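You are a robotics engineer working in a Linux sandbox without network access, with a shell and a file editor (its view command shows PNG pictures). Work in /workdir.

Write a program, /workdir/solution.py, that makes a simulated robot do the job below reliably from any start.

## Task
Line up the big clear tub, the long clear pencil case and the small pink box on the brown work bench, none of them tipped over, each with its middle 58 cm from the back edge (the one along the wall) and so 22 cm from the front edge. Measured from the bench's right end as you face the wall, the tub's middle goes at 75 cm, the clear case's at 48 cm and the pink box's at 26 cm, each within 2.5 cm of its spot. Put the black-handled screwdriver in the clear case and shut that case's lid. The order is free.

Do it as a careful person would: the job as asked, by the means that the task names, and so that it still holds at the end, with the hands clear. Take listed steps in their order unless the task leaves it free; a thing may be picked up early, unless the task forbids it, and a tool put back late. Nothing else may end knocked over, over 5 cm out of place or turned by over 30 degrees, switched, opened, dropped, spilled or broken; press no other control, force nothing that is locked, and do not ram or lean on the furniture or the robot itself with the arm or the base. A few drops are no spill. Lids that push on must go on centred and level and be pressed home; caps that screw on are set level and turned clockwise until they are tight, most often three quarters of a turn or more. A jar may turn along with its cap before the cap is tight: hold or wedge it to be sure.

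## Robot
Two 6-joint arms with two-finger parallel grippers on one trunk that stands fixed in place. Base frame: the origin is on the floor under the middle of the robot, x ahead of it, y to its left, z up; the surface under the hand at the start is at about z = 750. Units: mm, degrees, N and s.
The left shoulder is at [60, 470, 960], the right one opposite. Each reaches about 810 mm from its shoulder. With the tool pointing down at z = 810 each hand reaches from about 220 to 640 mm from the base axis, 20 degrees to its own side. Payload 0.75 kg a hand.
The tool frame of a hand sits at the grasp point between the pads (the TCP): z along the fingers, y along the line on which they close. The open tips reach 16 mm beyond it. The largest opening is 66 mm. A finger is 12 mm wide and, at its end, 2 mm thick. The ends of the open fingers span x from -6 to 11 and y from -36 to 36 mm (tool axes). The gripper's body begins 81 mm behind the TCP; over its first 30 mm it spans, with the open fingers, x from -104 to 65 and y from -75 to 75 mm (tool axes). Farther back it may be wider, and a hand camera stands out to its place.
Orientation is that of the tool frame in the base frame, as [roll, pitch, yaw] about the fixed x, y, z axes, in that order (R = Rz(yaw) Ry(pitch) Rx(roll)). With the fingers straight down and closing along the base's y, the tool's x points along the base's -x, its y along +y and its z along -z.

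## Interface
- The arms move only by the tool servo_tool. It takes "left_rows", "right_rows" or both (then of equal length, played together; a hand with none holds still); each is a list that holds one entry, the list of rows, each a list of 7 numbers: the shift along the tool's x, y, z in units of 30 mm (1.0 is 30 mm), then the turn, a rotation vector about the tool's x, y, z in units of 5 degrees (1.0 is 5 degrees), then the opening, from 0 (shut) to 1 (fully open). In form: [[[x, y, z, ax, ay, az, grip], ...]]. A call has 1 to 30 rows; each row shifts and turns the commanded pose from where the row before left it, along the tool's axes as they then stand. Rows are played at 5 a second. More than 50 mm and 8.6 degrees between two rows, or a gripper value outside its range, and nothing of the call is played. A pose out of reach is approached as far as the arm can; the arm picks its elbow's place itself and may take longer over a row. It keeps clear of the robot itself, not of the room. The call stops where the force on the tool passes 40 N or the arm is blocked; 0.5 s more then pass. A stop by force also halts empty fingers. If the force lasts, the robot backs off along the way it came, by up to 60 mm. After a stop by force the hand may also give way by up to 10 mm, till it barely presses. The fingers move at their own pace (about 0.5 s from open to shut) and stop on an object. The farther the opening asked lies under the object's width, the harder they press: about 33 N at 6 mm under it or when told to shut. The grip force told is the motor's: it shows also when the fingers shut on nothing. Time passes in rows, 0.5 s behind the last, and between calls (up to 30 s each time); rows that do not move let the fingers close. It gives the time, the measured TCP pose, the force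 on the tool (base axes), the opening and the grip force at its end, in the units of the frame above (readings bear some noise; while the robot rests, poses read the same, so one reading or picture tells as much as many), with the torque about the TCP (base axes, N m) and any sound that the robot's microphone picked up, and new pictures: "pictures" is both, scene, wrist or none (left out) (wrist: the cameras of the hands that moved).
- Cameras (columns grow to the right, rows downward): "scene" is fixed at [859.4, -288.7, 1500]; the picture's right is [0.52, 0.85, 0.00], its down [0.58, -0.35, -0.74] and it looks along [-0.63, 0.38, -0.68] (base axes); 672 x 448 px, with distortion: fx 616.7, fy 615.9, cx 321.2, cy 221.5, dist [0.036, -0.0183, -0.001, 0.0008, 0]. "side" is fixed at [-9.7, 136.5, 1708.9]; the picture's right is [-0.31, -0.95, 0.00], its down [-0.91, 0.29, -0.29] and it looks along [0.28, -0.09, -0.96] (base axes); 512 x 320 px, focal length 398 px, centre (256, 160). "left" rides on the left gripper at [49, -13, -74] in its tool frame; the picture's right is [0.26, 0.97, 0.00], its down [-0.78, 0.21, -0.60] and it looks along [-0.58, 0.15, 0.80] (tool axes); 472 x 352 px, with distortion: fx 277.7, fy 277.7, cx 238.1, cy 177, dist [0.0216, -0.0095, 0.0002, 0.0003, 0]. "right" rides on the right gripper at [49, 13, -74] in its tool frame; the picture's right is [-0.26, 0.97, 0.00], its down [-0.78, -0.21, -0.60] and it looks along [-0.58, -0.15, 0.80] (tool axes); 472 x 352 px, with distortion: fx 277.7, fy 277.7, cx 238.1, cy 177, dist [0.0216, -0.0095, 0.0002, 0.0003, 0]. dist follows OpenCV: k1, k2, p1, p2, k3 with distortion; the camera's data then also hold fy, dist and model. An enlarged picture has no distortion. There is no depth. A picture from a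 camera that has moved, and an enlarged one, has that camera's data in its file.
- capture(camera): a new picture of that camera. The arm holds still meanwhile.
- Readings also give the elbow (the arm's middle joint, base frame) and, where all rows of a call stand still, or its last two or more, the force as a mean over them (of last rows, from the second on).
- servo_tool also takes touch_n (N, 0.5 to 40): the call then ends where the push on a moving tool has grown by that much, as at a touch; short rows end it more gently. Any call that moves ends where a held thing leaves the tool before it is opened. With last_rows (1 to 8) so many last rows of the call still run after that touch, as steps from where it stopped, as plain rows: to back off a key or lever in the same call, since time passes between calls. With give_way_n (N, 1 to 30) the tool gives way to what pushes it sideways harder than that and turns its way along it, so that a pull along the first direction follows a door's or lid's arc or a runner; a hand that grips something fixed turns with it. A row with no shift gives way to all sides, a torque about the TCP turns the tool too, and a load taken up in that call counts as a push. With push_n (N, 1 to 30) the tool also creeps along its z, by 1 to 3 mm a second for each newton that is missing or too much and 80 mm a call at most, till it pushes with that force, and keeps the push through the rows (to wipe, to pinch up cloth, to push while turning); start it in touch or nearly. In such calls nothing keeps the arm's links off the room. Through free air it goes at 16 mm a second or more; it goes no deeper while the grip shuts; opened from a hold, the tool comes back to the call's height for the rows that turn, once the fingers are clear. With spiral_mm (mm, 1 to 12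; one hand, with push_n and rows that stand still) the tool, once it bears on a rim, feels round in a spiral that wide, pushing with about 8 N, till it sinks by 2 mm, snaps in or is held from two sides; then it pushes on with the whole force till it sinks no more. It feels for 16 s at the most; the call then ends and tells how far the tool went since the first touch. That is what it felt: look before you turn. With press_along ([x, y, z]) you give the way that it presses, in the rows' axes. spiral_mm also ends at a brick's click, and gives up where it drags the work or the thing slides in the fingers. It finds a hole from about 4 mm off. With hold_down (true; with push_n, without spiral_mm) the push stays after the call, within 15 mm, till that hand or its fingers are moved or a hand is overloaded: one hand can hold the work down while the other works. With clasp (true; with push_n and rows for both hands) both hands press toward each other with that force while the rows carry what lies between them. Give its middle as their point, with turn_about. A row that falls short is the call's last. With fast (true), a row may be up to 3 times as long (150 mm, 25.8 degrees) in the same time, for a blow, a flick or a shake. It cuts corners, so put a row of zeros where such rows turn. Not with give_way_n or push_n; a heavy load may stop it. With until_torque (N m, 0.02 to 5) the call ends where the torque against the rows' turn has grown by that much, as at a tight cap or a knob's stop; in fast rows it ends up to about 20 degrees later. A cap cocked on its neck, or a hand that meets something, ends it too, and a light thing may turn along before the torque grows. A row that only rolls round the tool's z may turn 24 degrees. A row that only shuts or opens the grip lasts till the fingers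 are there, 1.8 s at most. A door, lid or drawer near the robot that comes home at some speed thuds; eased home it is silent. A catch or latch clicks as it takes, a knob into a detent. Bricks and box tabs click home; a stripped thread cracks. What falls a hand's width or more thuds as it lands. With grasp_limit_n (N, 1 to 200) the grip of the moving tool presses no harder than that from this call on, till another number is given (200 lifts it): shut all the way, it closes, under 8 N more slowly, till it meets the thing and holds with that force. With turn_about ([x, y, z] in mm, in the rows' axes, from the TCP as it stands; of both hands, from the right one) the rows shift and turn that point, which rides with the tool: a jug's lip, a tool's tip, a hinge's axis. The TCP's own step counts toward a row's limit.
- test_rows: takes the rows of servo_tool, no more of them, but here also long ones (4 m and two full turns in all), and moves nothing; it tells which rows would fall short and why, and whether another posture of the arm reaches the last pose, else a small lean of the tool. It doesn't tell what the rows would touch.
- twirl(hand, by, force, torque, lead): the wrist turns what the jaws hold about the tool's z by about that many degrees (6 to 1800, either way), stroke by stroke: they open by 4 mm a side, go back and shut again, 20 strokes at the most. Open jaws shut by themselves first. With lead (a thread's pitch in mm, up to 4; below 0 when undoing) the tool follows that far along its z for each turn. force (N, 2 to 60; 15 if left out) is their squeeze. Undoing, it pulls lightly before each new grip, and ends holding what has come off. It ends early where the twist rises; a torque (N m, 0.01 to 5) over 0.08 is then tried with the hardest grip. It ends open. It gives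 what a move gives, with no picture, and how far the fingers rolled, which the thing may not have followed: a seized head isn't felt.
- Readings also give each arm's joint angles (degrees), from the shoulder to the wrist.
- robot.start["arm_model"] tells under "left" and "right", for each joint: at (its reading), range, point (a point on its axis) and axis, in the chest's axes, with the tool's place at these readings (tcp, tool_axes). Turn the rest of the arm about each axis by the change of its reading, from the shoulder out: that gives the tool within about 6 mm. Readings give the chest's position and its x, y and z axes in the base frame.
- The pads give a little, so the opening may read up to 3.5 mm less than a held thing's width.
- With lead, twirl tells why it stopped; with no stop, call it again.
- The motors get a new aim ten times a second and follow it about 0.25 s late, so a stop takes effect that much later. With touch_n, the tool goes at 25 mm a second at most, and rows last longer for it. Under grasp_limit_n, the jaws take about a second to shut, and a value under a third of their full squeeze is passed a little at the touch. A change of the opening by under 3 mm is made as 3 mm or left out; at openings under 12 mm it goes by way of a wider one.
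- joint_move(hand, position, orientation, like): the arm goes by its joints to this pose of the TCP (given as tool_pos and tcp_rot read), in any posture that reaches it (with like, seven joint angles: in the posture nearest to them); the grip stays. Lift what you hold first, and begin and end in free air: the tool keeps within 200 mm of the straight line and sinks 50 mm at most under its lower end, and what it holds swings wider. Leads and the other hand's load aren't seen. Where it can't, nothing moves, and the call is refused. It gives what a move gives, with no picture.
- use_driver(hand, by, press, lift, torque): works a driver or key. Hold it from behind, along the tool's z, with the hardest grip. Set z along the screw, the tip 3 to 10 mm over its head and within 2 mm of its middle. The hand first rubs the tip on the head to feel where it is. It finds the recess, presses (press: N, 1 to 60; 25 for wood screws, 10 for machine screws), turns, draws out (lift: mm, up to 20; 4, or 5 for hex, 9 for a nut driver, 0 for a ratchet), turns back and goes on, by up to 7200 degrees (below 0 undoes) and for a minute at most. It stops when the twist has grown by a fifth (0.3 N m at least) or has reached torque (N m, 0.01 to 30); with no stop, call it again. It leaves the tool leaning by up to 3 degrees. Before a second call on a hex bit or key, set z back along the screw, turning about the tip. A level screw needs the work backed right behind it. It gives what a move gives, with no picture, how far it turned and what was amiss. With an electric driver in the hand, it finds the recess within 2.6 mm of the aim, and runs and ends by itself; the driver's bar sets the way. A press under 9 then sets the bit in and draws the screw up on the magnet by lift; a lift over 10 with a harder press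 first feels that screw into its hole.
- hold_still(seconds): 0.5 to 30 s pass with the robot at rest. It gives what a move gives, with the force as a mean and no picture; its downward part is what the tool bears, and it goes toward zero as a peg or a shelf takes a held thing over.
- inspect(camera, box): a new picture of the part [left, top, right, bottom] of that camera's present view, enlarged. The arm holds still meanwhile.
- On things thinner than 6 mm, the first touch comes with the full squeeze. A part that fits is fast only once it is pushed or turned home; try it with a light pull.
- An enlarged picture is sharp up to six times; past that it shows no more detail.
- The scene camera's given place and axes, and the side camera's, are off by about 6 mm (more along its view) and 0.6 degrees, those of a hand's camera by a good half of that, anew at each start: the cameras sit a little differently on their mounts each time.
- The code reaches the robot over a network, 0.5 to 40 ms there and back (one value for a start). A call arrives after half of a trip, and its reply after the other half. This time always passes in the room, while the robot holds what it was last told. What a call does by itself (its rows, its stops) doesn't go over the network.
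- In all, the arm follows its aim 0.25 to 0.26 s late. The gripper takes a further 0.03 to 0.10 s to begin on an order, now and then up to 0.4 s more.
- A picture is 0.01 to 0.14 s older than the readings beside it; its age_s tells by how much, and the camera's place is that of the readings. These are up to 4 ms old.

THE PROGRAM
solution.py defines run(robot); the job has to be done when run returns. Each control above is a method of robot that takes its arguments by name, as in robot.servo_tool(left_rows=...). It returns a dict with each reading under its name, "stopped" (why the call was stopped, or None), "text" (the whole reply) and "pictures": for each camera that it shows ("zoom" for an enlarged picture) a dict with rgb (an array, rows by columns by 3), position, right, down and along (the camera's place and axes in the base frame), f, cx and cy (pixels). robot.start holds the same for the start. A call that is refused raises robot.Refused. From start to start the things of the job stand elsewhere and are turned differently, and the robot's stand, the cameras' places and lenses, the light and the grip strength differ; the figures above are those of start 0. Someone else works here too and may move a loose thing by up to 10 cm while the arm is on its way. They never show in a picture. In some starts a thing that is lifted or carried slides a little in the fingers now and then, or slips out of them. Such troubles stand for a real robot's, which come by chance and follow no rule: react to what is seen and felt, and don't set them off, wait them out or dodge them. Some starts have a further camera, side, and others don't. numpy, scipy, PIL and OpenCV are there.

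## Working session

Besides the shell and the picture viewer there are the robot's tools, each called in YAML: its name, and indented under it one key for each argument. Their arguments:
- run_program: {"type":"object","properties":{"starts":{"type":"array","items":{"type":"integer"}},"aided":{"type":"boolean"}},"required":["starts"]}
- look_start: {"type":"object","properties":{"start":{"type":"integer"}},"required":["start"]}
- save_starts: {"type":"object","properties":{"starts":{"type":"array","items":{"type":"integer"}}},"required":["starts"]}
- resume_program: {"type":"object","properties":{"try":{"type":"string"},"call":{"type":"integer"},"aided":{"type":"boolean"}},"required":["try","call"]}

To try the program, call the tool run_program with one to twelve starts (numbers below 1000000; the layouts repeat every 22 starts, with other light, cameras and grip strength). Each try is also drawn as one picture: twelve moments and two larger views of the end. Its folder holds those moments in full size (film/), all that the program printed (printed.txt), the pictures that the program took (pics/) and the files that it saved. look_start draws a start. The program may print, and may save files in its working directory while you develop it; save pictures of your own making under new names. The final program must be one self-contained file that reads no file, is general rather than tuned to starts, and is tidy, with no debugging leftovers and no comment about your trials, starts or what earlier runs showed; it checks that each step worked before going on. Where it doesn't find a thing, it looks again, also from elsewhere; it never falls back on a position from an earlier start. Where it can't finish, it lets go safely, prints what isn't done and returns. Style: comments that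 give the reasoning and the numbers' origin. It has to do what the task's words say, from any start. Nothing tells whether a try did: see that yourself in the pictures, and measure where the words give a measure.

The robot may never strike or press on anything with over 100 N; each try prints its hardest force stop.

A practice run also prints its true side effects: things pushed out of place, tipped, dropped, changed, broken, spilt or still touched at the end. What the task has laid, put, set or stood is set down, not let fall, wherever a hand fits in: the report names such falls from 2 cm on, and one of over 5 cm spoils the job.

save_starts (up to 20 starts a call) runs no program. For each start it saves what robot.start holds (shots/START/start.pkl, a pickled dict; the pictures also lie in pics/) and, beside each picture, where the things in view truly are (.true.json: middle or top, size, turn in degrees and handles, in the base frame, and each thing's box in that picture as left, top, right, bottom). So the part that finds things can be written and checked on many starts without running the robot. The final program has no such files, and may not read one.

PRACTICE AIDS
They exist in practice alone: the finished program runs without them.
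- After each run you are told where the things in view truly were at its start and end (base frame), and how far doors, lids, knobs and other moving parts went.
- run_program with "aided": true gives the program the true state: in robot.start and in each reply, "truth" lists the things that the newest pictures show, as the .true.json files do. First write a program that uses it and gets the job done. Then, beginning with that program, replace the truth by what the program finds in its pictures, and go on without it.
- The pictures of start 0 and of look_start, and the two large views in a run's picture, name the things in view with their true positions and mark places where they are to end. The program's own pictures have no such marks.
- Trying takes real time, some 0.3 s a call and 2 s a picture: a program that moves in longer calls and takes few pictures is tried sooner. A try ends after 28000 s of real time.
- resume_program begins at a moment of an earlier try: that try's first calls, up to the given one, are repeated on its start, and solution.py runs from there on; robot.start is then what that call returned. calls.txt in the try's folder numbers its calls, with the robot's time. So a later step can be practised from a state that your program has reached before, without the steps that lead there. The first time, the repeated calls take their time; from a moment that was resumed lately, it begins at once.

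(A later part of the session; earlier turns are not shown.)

```bash
cd /workdir; sed -n 1,480p solution.py
```

```text
"""Line up the tub, the pencil case and the pink box, put the screwdriver in the case and shut it.

Seeing: the outline of a 3-D model of each thing is fitted to colour edges in the pictures. One Kalman
filter holds the places of the things and of the bench's corner, and the error of every camera and hand.
Handling: open boxes are pinched by a wall and carried just above the bench. The hinge is stiffer than the
case's hold on the bench, so one hand holds the case while the other pushes the lid over.
Control: look, do the first step that is still missing, look again; a failed step is simply missing still.

Units are mm and degrees. A pose on the bench is (x, y, yaw) in the base frame.
"""
from collections import Counter
from dataclasses import dataclass
from itertools import chain, product
from typing import Callable

import cv2
import numpy as np
from scipy.linalg import block_diag
from scipy.spatial import cKDTree
from scipy.spatial.transform import Rotation

BENCH_Z = 750.0
# The middles' spots from the task, as (from the front edge, from the right end).
SPOTS = {"case": (220, 480), "pink box": (220, 260), "tub": (220, 750)}


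class StepFailed(Exception):
    """A step did not go as planned; the job looks again and plans anew."""


# ---------------------------------------------------------------- geometry

def turn(rotvec):
    return cv2.Rodrigues(np.radians(np.asarray(rotvec, float)))[0]


def wrap(angle, period=360):
    return (angle + period / 2) % period - period / 2


def place(points, pose):
    """Points of a thing's own frame (z up from the bench) in the base frame."""
    return np.asarray(points, float) @ turn([0, 0, pose[2]]).T + [pose[0], pose[1], BENCH_Z]


def beside(pose, x, y, yaw=0):
    """The pose that lies at (x, y, yaw) in the frame of `pose`."""
    return np.r_[place([x, y, 0], pose)[:2], pose[2] + yaw]


def relative(pose, frame):
    return np.r_[(np.r_[pose[:2] - frame[:2], 0] @ turn([0, 0, frame[2]]))[:2], wrap(pose[2] - frame[2])]


def along(corners, step, closed=True):
    """Evenly spaced points on a polygon, and their tangents."""
    corners = np.asarray(corners, float)
    if closed:
        corners = np.vstack([corners, corners[:1]])
    sides = np.diff(corners, axis=0)
    lengths = np.linalg.norm(sides, axis=1)
    run = np.r_[0, np.cumsum(lengths)]
    at = np.arange(step / 2, run[-1], step)
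    i = np.searchsorted(run, at) - 1
    tangents = sides[i] / lengths[i, None]
    return corners[i] + tangents * (at - run[i])[:, None], tangents


def skin(ring, other, step=5):
    """Points on the surface stretched between two polygons."""
    layers = int(np.linalg.norm(ring - other, axis=1).max() / step) + 2
    return np.vstack([along(ring + k * (other - ring), step)[0] for k in np.linspace(0, 1, layers)])


def rounded_rectangle(half_x, half_y, radius, z):
    angles = np.radians(np.arange(4)[:, None] * 90 + np.linspace(0, 90, 4)).ravel()
    x = np.repeat([1, -1, -1, 1], 4) * (half_x - radius) + radius * np.cos(angles)
    y = np.repeat([1, 1, -1, -1], 4) * (half_y - radius) + radius * np.sin(angles)
    return np.c_[x, y, np.full(16, z)]


def squircle(half, z):
    angles = np.radians(np.arange(0, 360, 7.5))
    x, y = np.cos(angles), np.sin(angles)
    radii = half / (np.abs(x) ** 3.25 + np.abs(y) ** 3.25) ** (1 / 3.25)
    return np.c_[radii * x, radii * y, np.full(len(angles), z)]


# ---------------------------------------------------------------- models (sizes measured on the things)

# Weights on log(red, green, blue) that make a thing brighter than what surrounds it. Ratios of channels
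# ignore shadows and colour cast; wood is poor in blue, while plastic, steel and the floor are not. WOOD
# counts brightness as well, to set the bench off from the darker stool beside it; BLACK counts nothing else.
PALE, DARK, WOOD, BLACK = (-0.7, 0, 1), (-1, 0, 0.6), (1.5, 0, -1), (-1, 0, 0)


# How well the pixels on a thing (log colours) suit it, from 0 to 1.
def looks_black(logs):
    return np.mean((np.ptp(logs, axis=1) < 0.4) & (logs.mean(1) < np.log(130)))


def looks_pink(logs):
    """Magenta against green measures 0.03 to 0.11 on the pink box and under 0.02 on the clear case."""
    return np.clip(np.median(logs @ [0.5, -1, 0.5]) / 0.03, 0.3, 1)


def looks_clear(logs):
    return np.clip((0.055 - np.median(logs @ [0.5, -1, 0.5])) / 0.03, 0.3, 1)


def looks_wooden(logs):
    """The bench lights the side of the robot's plate brown as well, but leaves it darker than 55."""
    return min(1, np.mean((logs[:, 0] > np.log(63)) & (logs[:, 0] > logs[:, 2] + 0.1)) / 0.7)   # allowing for shadows


@dataclass
class Shape:
    hulls: list                # convex parts, whose joint silhouette shows as a step in the tint
    tint: tuple
    contrast: float            # the step in the tint that counts as half an edge
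    spacing: float             # of the outline's sample points
    cloud: np.ndarray = None   # surface points, for clearances
    edges: tuple = ()          # (points, tangents) of further steps, the bright side on their left
    ridges: tuple = ()         # (points, tangents) of thin pale lines
    core: np.ndarray = None    # points whose colour is judged,
    looks: Callable = None     # and the judge
    period: float = 360        # the turn after which it looks the same
    yaw_step: float = 6        # of the search; moves the outline's far end by about 5 mm a half step


@dataclass
class Box:
    """A shallow box with a hinged lid. Its long side runs along y; the hinge is on the +x side."""
    half_x: float
    half_y: float
    height: float
    looks: Callable

    def shape(self, lid_angle):
        def ring(z):
            return rounded_rectangle(self.half_x, self.half_y, 6.5, z)

        hinge = np.array([self.half_x + 0.5, 0, self.height])
        foot, rim = ring(0.7), ring(self.height)
        lid_rim, lid_top, lid_spine = [(points - hinge) @ turn([0, lid_angle, 0]).T + hinge for points in
                                       (rim, ring(self.height + 7), ring(self.height + 7) * [0, 1, 1])]
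        cloud = np.vstack([skin(foot, rim), skin(lid_rim, lid_top), skin(lid_top, lid_spine)])
        if lid_angle == 0:
            return Shape([np.vstack([foot, lid_top])], PALE, 0.08, 5, cloud, core=cloud[::5], looks=self.looks,
                         period=180)
        # The rim shows as a light line, except along the hinge.
        points, tangents = along(rounded_rectangle(self.half_x - 0.8, self.half_y - 0.8, 5.7, self.height), 5)
        free = points[:, 0] < self.half_x - 3
        return Shape([np.vstack([foot, rim]), np.vstack([lid_rim, lid_top])], PALE, 0.08, 5, cloud,
                     ridges=[(points[free], tangents[free])], core=cloud[::5], looks=self.looks)


BOXES = {"case": Box(32.2, 97.3, 18.8, looks_clear), "pink box": Box(36.2, 51.7, 20.8, looks_pink)}
LID_OPEN = 115


def tub_shape():
    top, skirt, wall, foot = squircle(111.3, 103), squircle(111.3, 95.3), squircle(108, 95.3), squircle(90.3, 4)
    return Shape([np.vstack([top, skirt]), np.vstack([wall, foot])], PALE, 0.05, 8, skin(top, foot, 7),
                 period=90, yaw_step=15)


def screwdriver_shape():
    """134 mm long, its tip toward +x."""
    angles = np.radians(np.arange(0, 360, 30))
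    rings = [np.c_[np.full(12, x), radius * np.cos(angles), 8 + radius * np.sin(angles)]
             for x, radius in ((-67.5, 6), (-63, 8.5), (-38, 9), (4, 7.6), (10, 3.5))]
    shaft = along([[13, 0, 8], [67, 0, 8]], 3, closed=False)
    cloud = np.vstack([skin(a, b) for a, b in zip(rings, rings[1:])] + [shaft[0]])
    core = np.array(list(product(range(-60, 1, 6), (-3, 0, 3), [8])))
    return Shape([np.vstack(rings)], DARK, 0.13, 3, cloud, ridges=[shaft], core=core, looks=looks_black, yaw_step=8)


def bench_shape(front=True, end=True):
    """The brown top's front edge and right end, in a frame at their corner."""
    lines = [[[0, 830, 0], [0, 10, 0]]] * int(front) + [[[10, 0, 0], [780, 0, 0]]] * int(end)
    edges = [along(line, 8, closed=False) for line in lines]
    core = np.vstack([points + inset * np.abs(tangents[:, [1, 0, 2]]) for points, tangents in edges
                      for inset in (5, 15, 25)])
    return Shape([], WOOD, 0.2, 8, edges=edges, core=core, looks=looks_wooden, yaw_step=3)


# A finger is a wedge. Its cross-sections at the tip and 56 mm behind, in the tool frame, fingers shut:
FINGER_TIP = np.array([[0.5, 0.4, 16], [9.7, 0.4, 16], [9.7, 3, 16], [0.5, 3, 16]])
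FINGER_ROOT = np.array([[-19, 5.6, -40], [22, 5.6, -40], [22, 23.5, -40], [-19, 12, -40]])
TIP = np.array([5.0, 0, 16])   # the point between the fingertips


def finger_rings(gap, length):
    rings = np.array([FINGER_TIP, FINGER_TIP + length / 56 * (FINGER_ROOT - FINGER_TIP)]) + [0, gap / 2, 0]
    return rings, rings * [1, -1, 1]


def fingers_shape(gap, length):
    return Shape([np.vstack(rings) for rings in finger_rings(gap, length)], BLACK, 0.15, 2)


def hand_cloud(gap):
    """Surface points of the hand in the tool frame: the fingers on their way from `gap` to shut, and the
    body, a cross of the fingers' rail and the camera brackets whose spans the robot's description gives."""
    fingers = [skin(*rings, 6) for opening in np.unique(np.linspace(0, gap, 4)) for rings in finger_rings(opening, 70)]
    body = [[x, y, z] for x, y, z in product(np.linspace(-104, 65, 18), np.linspace(-75, 75, 16), (-81, -96, -111))
            if abs(x) < 28 or abs(y) < 28]
    return np.vstack(fingers + [body])


# ---------------------------------------------------------------- fitting models to pictures

NO_ERROR = np.zeros(6)
RIDGE_CONTRAST = 0.07
GLARE = np.log(190)   # in the blue channel; under a lamp's reflection nothing can be told apart


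class View:
    """A picture with its camera. An `error` is how the camera truly lies against its given place: a
    rotation vector about `pivot`, then a shift. A hand's camera has the TCP as its pivot."""

    def __init__(self, camera, picture, eye=None, axes=None, pivot=None):
        self.camera = camera
        self.eye = np.array(picture["position"] if eye is None else eye, float)
        self.axes = picture_axes(picture) if axes is None else axes
        self.pivot = self.eye if pivot is None else pivot
        self.focal = np.array([picture["f"], picture.get("fy", picture["f"])])
        self.centre = np.array([picture["cx"], picture["cy"]])
        self.radial = picture.get("dist", (0, 0))[:2]
        self.logs = np.log(cv2.GaussianBlur(picture["rgb"].astype(np.float32), (0, 0), 0.7) + 8)
        self.usable = np.zeros(self.logs.shape[:2], bool)
        self.usable[3:-3, 3:-3] = True
        # Nothing that is sought is deep blue, but the tub's loose lid is, and it has the tub's outline.
        self.hide(cv2.blur(self.logs[..., 2] - self.logs[..., 0], (3, 3)) > 0.6, 4)

    def hide(self, mask, margin):
        self.usable &= cv2.dilate(np.uint8(mask), np.ones((2 * margin + 1,) * 2, np.uint8)) == 0

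    def channel(self, tint):
        return self.logs @ np.float32(tint)

    def local(self, points, error):
        return ((points - self.pivot - error[3:]) @ turn(error[:3]) + self.pivot - self.eye) @ self.axes.T

    def pixels(self, points, error):
        local = self.local(points, error)
        rays = local[..., :2] / np.maximum(local[..., 2:], 1)
        r2 = np.minimum((rays * rays).sum(-1, keepdims=True), 1.5)   # the lens model ends with the picture
        return rays * (1 + self.radial[0] * r2 + self.radial[1] * r2 * r2) * self.focal + self.centre

    def scale(self, pose):
        """Pixels per mm at a place on the bench."""
        return self.focal[0] / np.linalg.norm(place([0, 0, 0], pose) - self.eye)

    def shows(self, pixels):
        height, width = self.usable.shape
        column, row = np.clip(np.round(pixels), 0, [width - 1, height - 1]).astype(int).T
        return self.usable[row, column]

    def colour_match(self, shape, state):
        if shape.looks is None:
            return 1
        pixels = self.pixels(place(shape.core, state[:3]), state[3:])
        column, row = np.round(pixels[self.shows(pixels)]).astype(int).T
        return shape.looks(self.logs[row, column]) if len(row) else 0


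def picture_axes(picture):
    return Rotation.from_matrix([picture["right"], picture["down"], picture["along"]]).as_matrix()


def outline(view, shape, pose, error):
    """The outline as the camera sees it: model points, tangents, pixels, outward normals, ridge flags."""
    def project(points):
        return view.pixels(place(points, pose), error)

    contours = [hull[cv2.convexHull(np.float32(project(hull)), clockwise=True, returnPoints=False).ravel()]
                for hull in shape.hulls]
    lines = []
    for contour in contours:
        points, tangents = along(contour, shape.spacing)
        pixels, free = project(points), np.ones(len(points), bool)
        for other in contours:
            if other is not contour:   # drop what the other part covers, or all but touches
                corners = project(other)
                normals = (np.roll(corners, -1, 0) - corners)[:, ::-1] * [-1, 1]
                normals /= np.maximum(np.hypot(*normals.T), 1e-9)[:, None]
                free &= (pixels @ normals.T - (corners * normals).sum(1)).max(1) > 2 * view.scale(pose)
        lines.append((points[free], tangents[free]))
    lines += [*shape.edges, *shape.ridges]
    points, tangents = (np.vstack(column) for column in zip(*lines))
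    is_ridge = np.arange(len(points)) >= len(points) - sum(len(p) for p, _ in shape.ridges)
    pixels = project(points)
    normals = (project(points + tangents) - pixels)[:, ::-1] * [-1, 1]
    return points, tangents, pixels, normals / np.maximum(np.hypot(*normals.T), 1e-9)[:, None], is_ridge


def search(view, shape, low, high, yaws, error, keep=4):
    """The poses, with their middle between `low` and `high`, where the outline lies best on edges."""
    scale = view.scale(np.r_[(low + high) / 2, 0])
    slack = int(np.clip(round(3.3 * scale), 1, 6))   # px, for the grid's steps and the camera's tilt
    channel = cv2.GaussianBlur(view.channel(shape.tint), (0, 0), 0.7)
    gx, gy = cv2.Sobel(channel, -1, 1, 0, scale=-0.25), cv2.Sobel(channel, -1, 0, 1, scale=-0.25)
    size = np.hypot(gx, gy) + 1e-6
    strength = size ** 2 / (size ** 2 + shape.contrast ** 2) * view.usable
    disc = cv2.getStructuringElement(cv2.MORPH_ELLIPSE, (2 * slack + 1,) * 2)
    maps = []
    for angle in np.arange(16) * np.pi / 8:   # one map of edges for each direction of the normal
        edges = np.float32(strength * np.maximum((gx * np.cos(angle) + gy * np.sin(angle)) / size, 0) ** 8)
        maps.append(cv2.GaussianBlur(cv2.dilate(cv2.blur(edges, (3, 3)), disc), (0, 0), slack / 2))
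    maps = np.array(maps) - np.mean(maps, 0)   # clutter has edges of all directions and so cancels
    maps[:, ~view.usable] = 0.1                # hidden points count a little
    height, width = view.usable.shape

    # Within a tile an eighth of the camera's distance wide, the outline only shifts with the thing.
    tile = 4 * int(np.clip(view.focal[0] / scale / 32, 6, 30))
    shifts = np.float32(list(product(np.arange(-tile / 2, tile / 2, 4), repeat=2)))
    found = []
    for x, y in product(*(np.arange(a + tile / 2, b + tile / 2, tile) for a, b in zip(low, high))):
        for yaw in yaws:
            points, _, pixels, normals, is_ridge = outline(view, shape, (x, y, yaw), error)
            if view.shows(pixels).mean() < 0.05:
                break
            use = np.flatnonzero(~is_ridge)[::1 + len(points) // 90]
            points, pixels, normals = place(points[use], (x, y, yaw)), pixels[use], normals[use]
            slopes = np.float32([view.pixels(points + step, error) - pixels for step in np.eye(3)[:2]])
            moved = (shifts @ slopes.reshape(2, -1)).reshape(len(shifts), -1, 2) + np.float32(pixels + 0.5)
            column, row = np.clip(moved, 0, np.float32([width - 1, height - 1])).astype(np.int32).transpose(2, 0, 1)
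            direction = np.round(np.arctan2(normals[:, 1], normals[:, 0]) * 8 / np.pi).astype(np.int32) % 16
            scores = maps.ravel()[(direction * height + row) * width + column].mean(1)
            found.append((scores.max(), *(shifts[scores.argmax()] + (x, y)), yaw))
    best = []
    for _, *pose in sorted(found, reverse=True)[:300]:
        if all(np.linalg.norm(pose[:2] - b[:2]) > 12 or abs(wrap(pose[2] - b[2], shape.period)) > 15 for b in best):
            best.append(np.array(pose))
    return best[:keep]


@dataclass
class Fit:
    state: np.ndarray         # the pose (3 numbers) and the camera's error (6)
    information: np.ndarray   # what the edges tell about the state, as A and b of: x'Ax/2 - b'x
    pull: np.ndarray
    score: float              # 0 to 1: how much of the visible outline lies on edges
    evidence: float           # the same for the whole outline, with hidden parts left in doubt


def measure(view, shape, state, reach):
    """Find the edge within `reach` px of each outline point, and linearise those offsets."""
    points, tangents, pixels, normals, is_ridge = outline(view, shape, state[:3], state[3:])
    shown = view.shows(pixels)
    if shown.sum() < 12:
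        return None
    all_kinds = np.where(is_ridge, 4, np.round(np.arctan2(tangents[:, 1], tangents[:, 0]) * 2 / np.pi) % 4).astype(int)
    points, pixels, normals, is_ridge = (a[shown] for a in (points, pixels, normals, is_ridge))
    flank = int(np.clip(round(1.6 * view.scale(state[:3])), 2, 5))   # px from a ridge to the ground beside it
    across = np.arange(-reach - 1 - flank, reach + 2 + flank)[:, None, None] * normals[:, None, None]
    lengthwise = np.array([-2, 0, 2])[:, None] * (normals[:, ::-1] * [1, -1])[:, None, None]
    grid = np.float32(pixels[:, None, None] + across + lengthwise).reshape(len(points), -1, 2)
    colours = cv2.remap(view.logs, grid, None, cv2.INTER_LINEAR, borderMode=cv2.BORDER_REPLICATE)
    colours = colours.reshape(len(points), -1, 3, 3).mean(2)
    profiles = np.where(is_ridge[:, None], colours @ PALE, colours @ shape.tint)
    contrast = np.where(is_ridge, RIDGE_CONTRAST, shape.contrast)[:, None]

    def at(k):
        return profiles[:, flank + k:flank + k + 2 * reach + 3]

    ridge = at(0) - 0.75 * np.maximum(at(-flank), at(flank)) - 0.25 * np.minimum(at(-flank), at(flank))
    response = np.maximum(np.where(is_ridge[:, None], ridge, at(-1) - at(1)), 0)
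    before, here, after = response[:, :-2], response[:, 1:-1], response[:, 2:]
    strength = here ** 2 / (here ** 2 + contrast ** 2) * (here >= before) * (here >= after)
    nearness = np.exp(-np.linspace(-1, 1, 2 * reach + 1) ** 2)
    best = np.arange(len(points)), (strength * nearness).argmax(1)
    bend = np.minimum(before[best] - 2 * here[best] + after[best], -1e-6)
    offsets = best[1] - reach + np.clip(0.5 * (before[best] - after[best]) / bend, -0.5, 0.5)

    slopes = np.array([((view.pixels(place(points, s[:3]), s[3:]) - pixels) * normals).sum(1) / 0.05
                       for s in state + 0.05 * np.eye(9)]).T
    weights = (strength * nearness)[best] / (1 + (2 * offsets / reach) ** 2) / (reach / 2) ** 2
    # Blur moves all steps in or out alike, by up to a pixel. Left in, that shift would pass for distance.
    shared = weights * ~is_ridge
    weighted = slopes.T * weights - np.outer(slopes.T @ shared, shared) / (shared.sum() + 1)
    information = weighted @ slopes

    hits, kinds = np.zeros(len(shown)), all_kinds
    hits[shown] = strength[best] * np.exp(-(offsets / max(1.5, 1.2 * view.scale(state[:3]))) ** 2 / 2)
    shown[shown] = colours[..., 2].min(1) < GLARE

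    def rating(doubt):
        """A geometric mean over the four sides and the ridges: an outline that has slid along a long side
        still matches that side, but must not rate well. A hidden point counts as `doubt` of a point that
        is neither hit nor missed."""
        counts = np.bincount(kinds, np.where(shown, 1, doubt), 5) + 1e-6
        means = np.bincount(kinds, np.where(shown, hits, doubt * 0.4), 5) / counts
        return colour * np.exp(np.average(np.log(means + 0.04), weights=counts ** 0.5))

    colour = view.colour_match(shape, state)
    return Fit(state, information, information @ state + weighted @ offsets, rating(0.05), rating(0.7))


def align(view, shape, start, mean, covariance, reaches):
    """Gauss-Newton from `start` onto the edges, under a Gaussian prior. None if it leaves the picture."""
    prior, state = np.linalg.inv(covariance), start
    for reach in reaches:
        fit = measure(view, shape, state, reach)
        if fit is None:
            return None
        state = np.linalg.solve(fit.information + prior, fit.pull + prior @ mean)
    return measure(view, shape, state, 3)


# ---------------------------------------------------------------- what is known

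# Standard errors, degrees and mm, from the robot's description; touching the bench shows that a hand's
# height is read better than the rest.
FIXED_ERROR = np.repeat([0.5, 4.0], 3)
HAND_ERROR = np.array([2.5, 2.5, 2.5, 3.5, 3.5, 1.5])
PLAY = np.array([0.5, 0.5, 0.5, 1, 1, 0.3])                         # of a hand, from picture to picture
# These keep one fit from counting as exact: a millimetre in the place and at the outline's far end.
MODEL_ERROR = np.diag(np.r_[1, 1, 0.6, [0.1] * 3, [0.5] * 3] ** 2)
BENCH_MODEL_ERROR = np.diag(np.r_[1, 1, 0.08, [0.1] * 3, [0.5] * 3] ** 2)
UNKNOWN = np.diag(np.array([150.0, 150, 60]) ** 2)
WORK_AREA = np.array([150.0, -650]), np.array([750.0, 550])         # all that the hands can reach
SEEN, SURE = 0.47, 0.56   # scores that confirm an expected place, and that establish a new one


class World:
    """A Kalman filter over the poses of the things and the bench, and the errors of the cameras. A thing
    that two cameras see ties them together, so the spots end up in the frame in which the hands work."""

    def __init__(self):
        self.shapes = {name: box.shape(LID_OPEN) for name, box in BOXES.items()}
        self.shapes.update(tub=tub_shape(), screwdriver=screwdriver_shape())
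        blocks = {name: UNKNOWN for name in [*self.shapes, "bench"]}
        blocks.update({name: np.diag(FIXED_ERROR ** 2) for name in ("scene", "side")})
        blocks.update({name: np.diag(HAND_ERROR ** 2) for name in ("left", "right")})
        ends = np.cumsum([len(block) for block in blocks.values()])
        self.slots = {name: np.arange(end - len(blocks[name]), end) for name, end in zip(blocks, ends)}
        self.mean, self.covariance = np.zeros(ends[-1]), block_diag(*blocks.values())
        self.found = set()
        self.doubtful = set(self.shapes)   # not seen by a hand since they may have moved

    def __getitem__(self, name):
        return self.mean[self.slots[name]]

    def spot(self, name):
        return beside(self["bench"], *SPOTS[name])

    def miss(self, name):
        return np.linalg.norm(self[name][:2] - self.spot(name)[:2])

    def cloud(self, name, pose=None):
        return place(self.shapes[name].cloud, self[name] if pose is None else pose)

    def fade(self, name, kept, fresh):
        slot = self.slots[name]
        self.covariance[slot] *= kept
        self.covariance[:, slot] *= kept
        self.covariance[np.ix_(slot, slot)] += fresh

    def moved_to(self, name, pose):
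        """The thing has been moved; `pose` only says where to look for it."""
        self.mean[self.slots[name]] = pose
        self.fade(name, 0, UNKNOWN)
        self.doubtful.add(name)

    def forget(self, name):
        self.found.discard(name)
        self.doubtful.add(name)

    def hand_moved(self, hand, distance, angle):
        """A hand's error changes with the posture: it is mostly new after 1.5 m or 150 degrees."""
        kept = np.exp(-distance / 1500 - angle / 150)
        self.mean[self.slots[hand]] *= kept
        self.fade(hand, kept, np.diag((1 - kept ** 2) * HAND_ERROR ** 2 + PLAY ** 2))

    def prior(self, name, camera):
        slot = np.r_[self.slots[name], self.slots[camera]]
        model_error = BENCH_MODEL_ERROR if name == "bench" else MODEL_ERROR
```

View /workdir/runs/033_start304123/film.png

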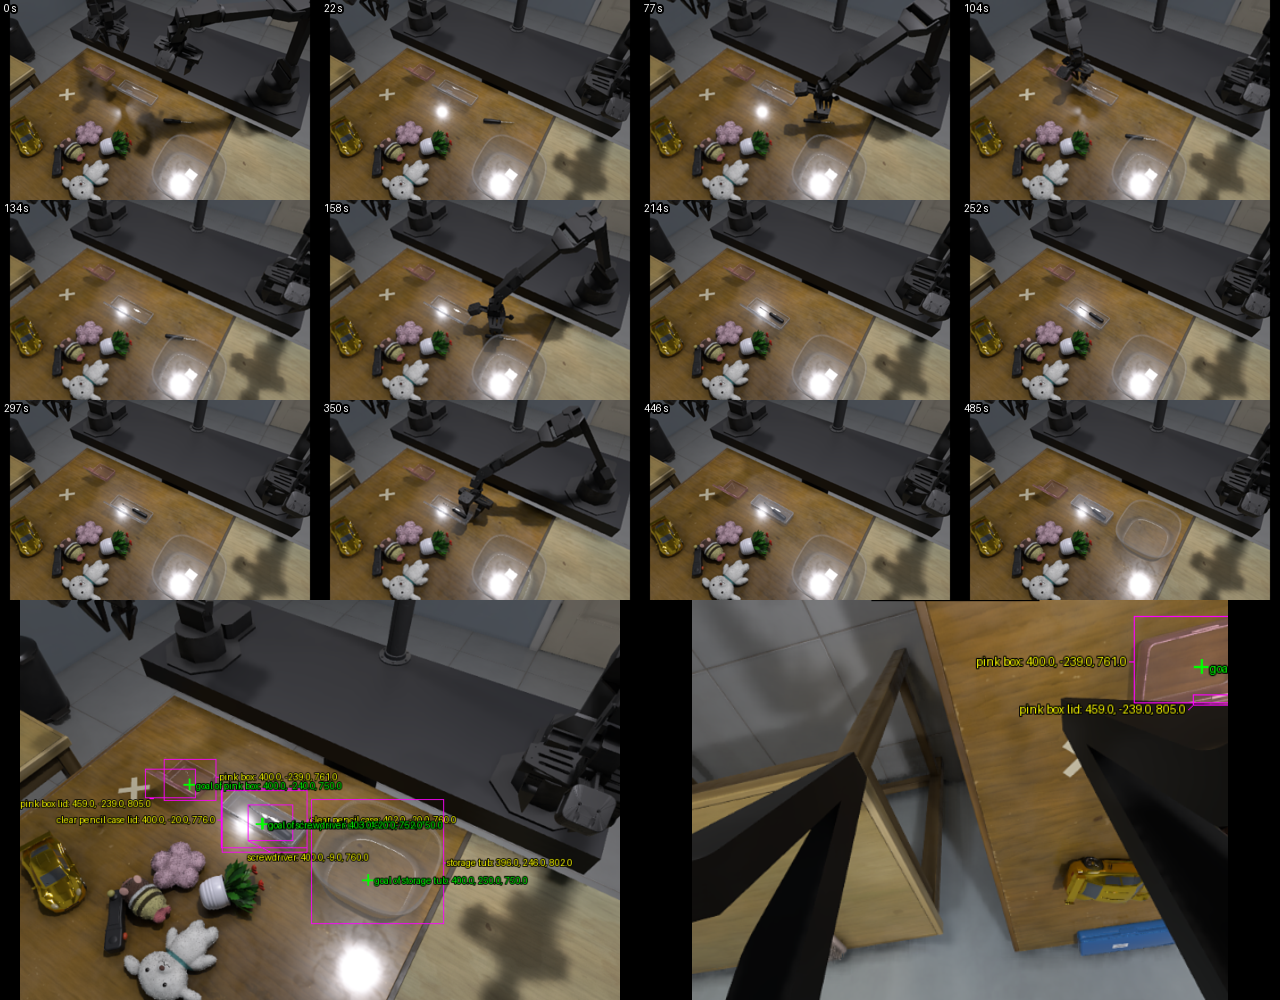

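```bash
cd /workdir; sed -n 480,960p solution.py
```

```text
        model_error = BENCH_MODEL_ERROR if name == "bench" else MODEL_ERROR
        return slot, self.mean[slot], self.covariance[np.ix_(slot, slot)] + model_error

    def surprise(self, name, camera, fit):
        """Chi-square of a fit against what is known."""
        _, mean, covariance = self.prior(name, camera)
        gain = np.linalg.solve(np.eye(9) + fit.information @ covariance, fit.pull - fit.information @ mean)
        misfit = mean + covariance @ gain - fit.state
        return gain @ covariance @ gain + misfit @ fit.information @ misfit

    def absorb(self, name, camera, fit):
        slot, mean, covariance = self.prior(name, camera)
        gain = self.covariance[:, slot] @ np.linalg.inv(np.eye(9) + fit.information @ covariance)
        self.mean = self.mean + gain @ (fit.pull - fit.information @ mean)
        self.covariance = self.covariance - gain @ fit.information @ self.covariance[slot]
        self.covariance = (self.covariance + self.covariance.T) / 2
        self.found.add(name)

    def fits(self, view, name, shape, starts):
        """The model aligned from each of the starting poses, with little trust in them."""
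        _, mean, covariance = self.prior(name, view.camera)
        loose = block_diag(np.diag([15.0 ** 2, 15 ** 2, 10 ** 2]), covariance[3:, 3:])
        for pose in starts:
            state = np.r_[pose[:2], mean[2] + wrap(pose[2] - mean[2], shape.period), mean[3:]]
            first = np.clip(8 * view.scale(pose), 4, 14)
            fit = align(view, shape, state, state, loose, np.geomspace(first, 3, 8).round().astype(int))
            if fit:
                yield fit

    def starts_near(self, view, name, shape):
        pose = self[name]
        turns = shape.yaw_step * np.arange(-2, 3)
        return [pose] + search(view, shape, pose[:2] - 36, pose[:2] + 36, pose[2] + turns, self[view.camera], 2)

    def sight(self, view, name):
        """Look for a thing in a picture and take in what is seen. True if it is there."""
        shape, pose = self.shapes[name], self[name]
        area, turns, starts = WORK_AREA, np.arange(0, shape.period, shape.yaw_step), []
        if name in self.found:   # somebody may have pushed it by 10 cm, turning it as well
            area, starts = (pose[:2] - 130, pose[:2] + 130), self.starts_near(view, name, shape)
            if name in BOXES and name not in self.doubtful:
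                turns = np.arange(-48, 49, shape.yaw_step)
        starts += search(view, shape, *area, pose[2] + turns, self[view.camera])
        candidates = []
        for fit in self.fits(view, name, shape, starts):
            expected = (name in self.found and np.abs(fit.state[:3] - pose).max() < 30
                        and self.surprise(name, view.camera, fit) < 30)
            on_bench = relative(fit.state[:3], self["bench"])[0] > 5   # the gap before it looks like a handle
            if on_bench and (expected and fit.score > SEEN or fit.evidence > SURE):
                candidates.append((fit.evidence * (1.15 if expected else 1), expected, fit))
        if not candidates:
            return False
        _, expected, fit = max(candidates, key=lambda candidate: candidate[0])
        if not expected:
            self.moved_to(name, fit.state[:3])
        self.absorb(name, view.camera, fit)
        if view.camera in ("left", "right"):
            self.doubtful.discard(name)
        return True

    def sight_bench(self, view):
        """The same for the bench's edges. Seen from outside, an edge is hidden by the robot's own plate
        or hard to tell from the slab's lower edge, so only cameras on its inner side count."""
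        known = "bench" in self.found
        if known:
            front, end = relative(np.r_[view.eye[:2], 0], self["bench"])[:2] > 0
            if not (front or end):
                return False
            shape, yaw = bench_shape(front, end), self.slots["bench"][2]
            turns = (0, -3, 3) if self.covariance[yaw, yaw] > 1 else (0,)   # at first it is off by the hand's error
            starts = [beside(self["bench"], 0, y, angle) for y, angle in product((0, -15, 15), turns)]
        else:
            shape = bench_shape()
            starts = search(view, shape, view.eye[:2] - 260, view.eye[:2], (-6, -3, 0, 3, 6), self[view.camera])
        # The plate's edge runs close beside the front edge, so each start is tried at several distances.
        starts = [beside(start, x, 0) for start in starts for x in (0, -14, 14, -28, 28)]
        fits = [fit for fit in self.fits(view, "bench", shape, starts)
                if fit.score > SEEN and not (known and self.surprise("bench", view.camera, fit) > 30)]
        if not fits:
            return False
        fit = max(fits, key=lambda fit: fit.evidence)
        if not known:
            self.moved_to("bench", fit.state[:3])
        self.absorb("bench", view.camera, fit)
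        return True

# ---------------------------------------------------------------- the arms

TRAVEL_Z = 915   # TCP height for crossing: the tub's rim (854), the tips (16), the arm's lag and a margin
WIDE = 66


def attitude(heading, tilt=0, lean=0):
    """The tool's axes. With all zero the fingers point down and close along y. `tilt` swings the tips
    toward the heading; `lean` rolls the hand about the heading."""
    return Rotation.from_euler("ZXY", [heading, lean, -tilt], degrees=True).as_matrix() @ np.diag([-1.0, 1, -1])


@dataclass
class Stance:
    """A pose of the tool."""
    position: np.ndarray
    axes: np.ndarray

    @classmethod
    def of_tips(cls, tips, *angles):
        return cls(tips - attitude(*angles) @ TIP, attitude(*angles))

    def shifted(self, x=0, y=0, z=0):
        return Stance(self.position + [x, y, z], self.axes)

    def backed(self, distance):
        return Stance(self.position - distance * self.axes[:, 2], self.axes)

    def carry(self, points):
        return points @ self.axes.T + self.position


class Arm:
    def __init__(self, robot, world, name):
        self.robot, self.world, self.name = robot, world, name
        self.side = 1 if name == "left" else -1
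        self.shoulder = np.array([60.0, 470 * self.side, 960])
        self.reply, self.opening = robot.start, WIDE
        self.pick_height = None   # of the TCP when it took what it carries
        self.last_look = self.here()
        # The camera in the tool frame, as described; calibrate() finds how it truly sits.
        self.mount = Stance(np.array([49.0, -13 * self.side, -74]), picture_axes(dict(
            right=[0.256 * self.side, 0.967, 0], down=[-0.775, 0.205 * self.side, -0.597],
            along=[-0.578, 0.153 * self.side, 0.802])))
        self.mount_error = NO_ERROR

    def reading(self, key):
        return np.array(self.reply[f"{self.name}_{key}"], float)

    def here(self):
        """The tool's true pose: the reading, corrected by the hand's error."""
        error = self.world[self.name]
        axes = Rotation.from_euler("xyz", self.reading("tcp_rot"), degrees=True).as_matrix()
        return Stance(self.reading("tool_pos") + error[3:], turn(error[:3]) @ axes)

    # -- reach (lengths from the arm's model: upper arm 305, forearm 297, wrist to TCP 200)

    def to_wrist(self, stance):
        return stance.backed(200).position - self.shoulder

    def strain(self, stance):
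        """0 for an easy posture, 1 or more near a stretched elbow, a joint limit or a straight wrist."""
        wrist = self.to_wrist(stance)
        span = np.linalg.norm(wrist)
        slope = np.arcsin(wrist[2] / span) - np.arccos(np.clip((span ** 2 + 297 ** 2 - 305 ** 2) / (594 * span), -1, 1))
        forearm = Rotation.from_euler("ZY", [np.arctan2(wrist[1], wrist[0]), np.pi / 2 - slope]).as_matrix()
        local = forearm.T @ stance.axes
        pitch = np.degrees(np.arccos(np.clip(local[2, 2], -1, 1)))
        swivel, roll = np.degrees([np.arctan2(local[1, 2], local[0, 2]), np.arctan2(local[2, 1], -local[2, 0])])
        return max(0, (span - 555) / 40, (35 - pitch) / 20, (pitch - 108) / 15, (abs(roll) - 140) / 22,
                   (abs(swivel) - 50) / 25)

    def within_reach(self, stance, span=580):
        """The stance, drawn toward the shoulder as far as is needed to keep the elbow bent."""
        wrist = self.to_wrist(stance)
        room = np.sqrt(span ** 2 - wrist[2] ** 2) / np.linalg.norm(wrist[:2])
        return stance.shifted(*(wrist[:2] * min(0, room - 1)))

    # -- moving

    def angles(self, stance):
        """Heading, lean and tilt. The heading is taken round the arm's own direction, so that turning
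        from one heading to another never runs the wrist's roll into its stop."""
        angles = Rotation.from_matrix(stance.axes @ np.diag([-1.0, 1, -1])).as_euler("ZXY", degrees=True)
        wrist = self.to_wrist(stance)
        outward = np.degrees(np.arctan2(wrist[1], wrist[0]))
        return np.r_[outward + wrap(angles[0] - outward), angles[1:]]

    def rows(self, start, end, step, turn_step):
        first, last = self.angles(start), self.angles(end)
        shift = end.position - start.position
        count = int(max(np.linalg.norm(shift) / step, np.abs(last - first).sum() / turn_step)) + 1
        frames = Rotation.from_euler("ZXY", np.linspace(first, last, count + 1), degrees=True).as_matrix()
        frames = frames @ np.diag([-1.0, 1, -1])
        return [[*(a.T @ shift / count / 30).tolist(),
                 *(Rotation.from_matrix(a.T @ b).as_rotvec(degrees=True) / 5).tolist(), self.opening / WIDE]
                for a, b in zip(frames, frames[1:])]

    def can_follow(self, stances):
        """The robot's own verdict; it also knows its plate and the other arm."""
        rows = [row for a, b in zip([self.here(), *stances], stances) for row in self.rows(a, b, 400, 60)]
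        try:
            return "fall short" not in self.robot.test_rows(**{f"{self.name}_rows": [rows[:30]]})["text"]
        except self.robot.Refused:
            return False

    def play(self, rows):
        for i in range(0, len(rows), 30):
            self.reply = self.robot.servo_tool(**{f"{self.name}_rows": [rows[i:i + 30]]})
            if self.reply["stopped"]:
                raise StepFailed(f"the {self.name} arm was stopped: {self.reply['stopped']}")

    def move(self, stance, step=40, tries=1):
        """Rows add to the commanded pose, so sending what is missing again takes up the joints' friction."""
        for _ in range(tries):
            self.play(self.rows(self.here(), stance, step, 7))
            if np.linalg.norm(self.here().position - stance.position) < 3:
                break

    def glide(self, stance, step=12, press=14):
        """Follow a straight line in short calls, each aimed from where the hand has truly got to: after a
        reversal the soft joints lag by up to 25 mm, which would bend one long move. It ends short where
        something bears the hand with `press` N."""
        start = self.here().position
        length = np.linalg.norm(stance.position - start)
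        way = (stance.position - start) / max(length, 1e-6)
        for _ in range(int((length + 40) / step) + 2):
            done = (self.here().position - start) @ way
            if done > length - 2:
                break
            self.move(Stance(start + way * np.clip(done + step, 0, length), stance.axes), step=8)
            stuck = (self.here().position - start) @ way < done + min(step, length - done) / 3
            if stuck and way[2] < -0.5 and self.reading("contact_force")[2] > press:
                break

    def skim(self, stance):
        """Feel for the surface at the stance and stop about a millimetre over it. Vision gives the height
        only to 3 mm, and fingertips that rest on something stick to it when they shut."""
        self.glide(stance.shifted(z=9))
        stalls = 0
        for _ in range(10):
            height = self.here().position[2]
            if stalls == 2 or self.reading("contact_force")[2] > 12 or height < stance.position[2] - 7:
                break
            self.move(stance.shifted(z=height - stance.position[2] - 3))
            stalls = stalls + 1 if self.here().position[2] > height - 1.2 else 0
        touch = self.here().position[2]
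        for _ in range(16):   # the first steps up only unload the joints
            if self.here().position[2] > touch + 0.7:
                break
            self.move(self.here().shifted(z=2.5))

    def sweep(self, stance):
        """A level move with something in the fingers, in legs short enough to keep its height."""
        start = self.here()
        first, last = self.angles(start), self.angles(stance)
        legs = int(max(np.linalg.norm(stance.position - start.position) / 35, abs(last[0] - first[0]) / 20)) + 1
        for k in np.linspace(0, 1, legs + 1)[1:]:
            heading, lean, back = first + k * (last - first)
            position = start.position + k * (stance.position - start.position)
            self.move(Stance(np.r_[position[:2], stance.position[2]], attitude(heading, -back, lean)), step=12)
        self.move(stance, step=12)

    def rise(self):
        """Straight up, out of whatever the fingers stand in, and on to the height for crossing."""
        height = self.here().position[2]
        if height < BENCH_Z + 50:
            self.glide(self.here().shifted(z=BENCH_Z + 55 - height))
        for _ in range(3):
            height = self.here().position[2]
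            if height < TRAVEL_Z - 15:
                self.move(self.within_reach(self.here().shifted(z=TRAVEL_Z - height), 592))

    def lift_off(self):
        """Leave what the fingertips press on by swinging the whole arm up about its shoulder. In a straight
        lift the wrist would move while the shoulder still sticks, and drag the thing 10 mm along."""
        here = self.here()
        axis = np.cross(self.to_wrist(here), [0, 0, 1])
        swing = turn(7 * axis / np.linalg.norm(axis))
        self.move(Stance(self.shoulder + swing @ (here.position - self.shoulder), swing @ here.axes), step=20)
        self.rise()

    def travel(self, stance):
        self.rise()
        self.opening = WIDE
        if stance.position[2] < TRAVEL_Z:
            self.move(self.within_reach(stance.shifted(z=TRAVEL_Z - stance.position[2])), step=45)
        self.move(stance, step=45)

    def rest(self):
        """Beside the work, clear of the other arm."""
        stance = Stance(np.array([300.0, 470 * self.side, 1020]), attitude(0))
        if np.linalg.norm(self.here().position - stance.position) > 40:
            self.travel(stance)

    def grip(self, opening):
        self.opening = opening
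        self.play([[0, 0, 0, 0, 0, 0, opening / WIDE]])

    def release(self):
        """Open only a little, so that a finger inside a box pushes nothing."""
        self.pick_height = None
        self.grip(max(22, self.reading("finger_gap") + 11))

    # -- the hand's camera

    def capture(self):
        return self.robot.capture(camera=self.name)["pictures"][self.name]

    def finger_view(self, picture):
        """The picture in the tool frame (raised to the bench's height, where models stand)."""
        return View(self.name, picture, self.mount.position + [0, 0, BENCH_Z], self.mount.axes)

    def calibrate(self, pictures):
        """The camera sits some mm off on its mount; the outline of the open fingers tells by how much. In
        the brightest of several pictures only the fingers stay dark, and a floor hides their inner edges."""
        brightest = np.max([picture["rgb"].max(2, keepdims=True) for picture in pictures], 0)
        view = self.finger_view(dict(pictures[0], rgb=np.maximum(brightest, 65).repeat(3, 2)))
        view.usable[290:] = False   # further back the fingers are no plain wedges
        shape = fingers_shape(WIDE - 1.5, 70)   # blur widens what is dark
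        prior = np.diag(np.repeat([0.001, 0.25, 3], 3) ** 2)
        fits = [align(view, shape, np.r_[np.zeros(6), shift @ self.mount.axes], np.zeros(9), prior, (14, 9, 6, 4, 3, 3))
                for shift in np.array(list(product((-4, 0, 4), (-4, 0, 4), (-7, 0, 7))))]
        best = max(filter(None, fits), key=lambda fit: fit.score, default=None)
        if best and best.score > SEEN:
            self.mount_error = best.state[3:]

    def view(self, picture=None):
        picture = picture or self.capture()
        axes = picture_axes(picture).T @ self.mount.axes
        tool = Stance(picture["position"] - axes @ self.mount.position, axes)
        angle = np.degrees(Rotation.from_matrix(self.last_look.axes.T @ axes).magnitude())
        self.world.hand_moved(self.name, np.linalg.norm(tool.position - self.last_look.position), angle)
        self.last_look = tool
        view = View(self.name, picture, tool.carry(self.mount.position + self.mount_error[3:]),
                    self.mount.axes @ turn(self.mount_error[:3]).T @ axes.T, tool.position)
        own, mask = self.finger_view(picture), np.zeros(view.usable.shape, np.uint8)
        for hull in fingers_shape(self.reading("finger_gap"), 80).hulls:
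            corners = own.pixels(hull + [0, 0, BENCH_Z], self.mount_error)
            cv2.fillConvexPoly(mask, cv2.convexHull(np.int32(corners)), 1)
        view.hide(mask, 6)
        return view

    def watching(self, point, axes, distance):
        """The stance that has `point` in the free upper part of the picture, `distance` past the TCP."""
        offset = np.array([49 - 0.36 * (distance + 74), 0, distance])
        return self.within_reach(Stance(point - axes @ offset, axes))


# ---------------------------------------------------------------- grips and their planning

@dataclass
class Grip:
    arm: Arm
    tips: np.ndarray   # where the fingertips go, in the thing's frame
    heading: float     # in the thing's frame
    tilt: float
    lean: float
    opening: float
    cost: float = 0

    def stance(self, pose, lean=None):
        lean = self.lean if lean is None else lean
        return Stance.of_tips(place(self.tips, pose), pose[2] + self.heading, self.tilt, lean)

    def kind(self):
        return self.arm.name, *self.tips[:2].round(), self.heading, self.tilt, self.lean


@dataclass
class Target:
    frame: str         # "bench" or "case": the target follows what is learnt about that thing
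    offset: tuple
    cost: float = 0


def tip_height(clearance, tilt):
    """A tilted fingertip, 12 mm wide, dips one corner."""
    return clearance + 6 * np.sin(np.radians(tilt))


def grips_for(name, arm):
    """The 66 mm opening cannot span a box, so the fingers pinch a wall, 4 mm over its 2 mm floor. Tilting
    adds reach; narrow openings and leaning are for tight places."""
    if name in BOXES:
        box = BOXES[name]
        for tilt in (0, 12, 24, 36):
            height = tip_height(6, tilt)
            for end, (opening, cost) in product((1, -1), ((36, 0), (24, 0.6))):
                tips = np.array([-tilt / 6, end * (box.half_y - 1), height])
                yield Grip(arm, tips, 0, tilt, 0, opening, cost + (tilt / 50) ** 2)
            tips = np.array([1 - box.half_x, 30 * arm.side, height])   # the front wall, beside its catch
            yield Grip(arm, tips, -90 * arm.side, tilt, 0, 32, 0.5 + (tilt / 50) ** 2)
    elif name == "tub":   # 27 mm down a wall, leaning with its slant of 11 degrees
        for wall, way, tilt in product(range(0, 360, 90), (1, -1), (0, 12, 24)):
            yield Grip(arm, turn([0, 0, wall]) @ [105.5, 0, 76], wall + 90 * way, tilt, 11 * way, 44, tilt / 100)
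    else:                 # the handle, near the centre of mass and with the tips below its axis
        styles = (0, 44, 0), (0, 32, 0.6), (14, 32, 3), (-14, 32, 3)
        for heading, tilt, (lean, opening, cost) in product((0, 180), (0, 10, 20, 27), styles):
            height = tip_height(opening / 2 * np.sin(np.radians(abs(lean))), tilt)
            yield Grip(arm, np.array([-20, 0, height]), heading, tilt, lean, opening, cost + tilt / 100)


def clearance(points, obstacles):
    return min(40, obstacles.query(points, distance_upper_bound=40)[0].min())


def gap(cloud, other):
    """The distance between two things, seen from above."""
    return cKDTree(cloud[:, :2]).query(other[::3, :2])[0].min()


def burden(arm, stance, hand, obstacles):
    """The cost of a stance; infinite if it is out of reach or if the hand would touch something."""
    strain = arm.strain(stance)
    room = clearance(stance.carry(hand), obstacles) if strain < 1 else 0
    return 2 * strain ** 2 + 2 * (max(0, 20 - room) / 16) ** 2 if room > 4 else np.inf


# ---------------------------------------------------------------- the job

# Of the task's 25 mm; the rest is for the error of the measurement. Dragging is less exact than carrying.
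GOOD_ENOUGH, GOOD_ENOUGH_SHUT = 9, 13
# A neighbour farther off than this cannot hinder a hand; only the tub reaches up to the gripper's body.
ELBOW_ROOM = {"tub": 100, "case": 50, "pink box": 50, "screwdriver": 35}
# Shifts from a thing's own place, nearest first; never toward the wall, where other things lie.
ASIDE = sorted(product(range(-120, 1, 20), range(-240, 241, 20)), key=lambda shift: np.hypot(*shift))
MOST_STEPS, MOST_TROUBLES = 40, 14
HANDS = {opening: hand_cloud(opening) for opening in (0, 24, 32, 36, 44)}


class Job:
    def __init__(self, robot):
        self.robot, self.world = robot, World()
        self.left, self.right = self.arms = [Arm(robot, self.world, name) for name in ("left", "right")]
        self.surveyed = False
        self.lid = LID_OPEN
        self.lid_pressed = False     # its last few degrees do not show in a picture
        self.lid_votes = Counter()   # for its angles, from the pictures since it was last touched
        self.failed = Counter()      # kinds of grips that did not work
        self.no_way = Counter()      # steps for which no way was found
        self.set_aside = Counter()   # things that were moved to make room

    # -- looking

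    def alone(self, arm):
        for other in self.arms:
            if other is not arm:
                other.rest()

    def glance(self, names):
        """The fixed cameras, with the arms out of their way. What they miss is left to a hand."""
        for arm in self.arms:
            arm.rest()
        missed = set(names)
        for camera in ("scene", "side"):
            if camera in self.robot.start["pictures"]:
                view = View(camera, self.robot.capture(camera=camera)["pictures"][camera])
                if not self.surveyed:
                    self.world.sight_bench(view)
                missed -= {name for name in names if self.sight(view, name)}
        self.world.doubtful |= missed

    def unseen(self):
        hidden = {"screwdriver"} if self.covered() else set()
        return [name for name in self.world.shapes if name in self.world.doubtful - hidden]

    def find_unseen(self):
        for name in self.unseen():
            self.find(name)

    def check_places(self, names):
        """A hand recognises a thing best, but one look of it may be 12 mm off. The errors of the fixed
        cameras stay as they are, so they become well known."""
        self.glance(names)
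        self.find_unseen()

    def survey(self):
        """Calibrate the hands' cameras, measure the bench and find the things."""
        world, tipped_back = self.world, attitude(0, -25)   # the cameras look 35 degrees ahead of the fingers
        self.left.rest()
        pictures = {arm.name: [self.robot.start["pictures"][arm.name]] for arm in self.arms}
        for arm, y in ((self.left, 200), (self.right, -300)):
            for x in (380, 440):
                arm.travel(Stance(np.array([x, y, 1000.0]), attitude(0)))
                pictures[arm.name].append(arm.capture())
            arm.calibrate(pictures[arm.name])
            arm.rest()
        for x, y in ((320, -390), (320, -270), (400, -470), (250, -560)):
            self.right.travel(Stance(np.array([x, y, 1060.0]), tipped_back))
            if world.sight_bench(self.right.view()):
                break
        else:
            raise StepFailed("the bench's front right corner was not found")
        for x, y, height in ((60, 40, 150), (40, 10, 60)):   # the lower the look, the less the hand's tilt matters
```

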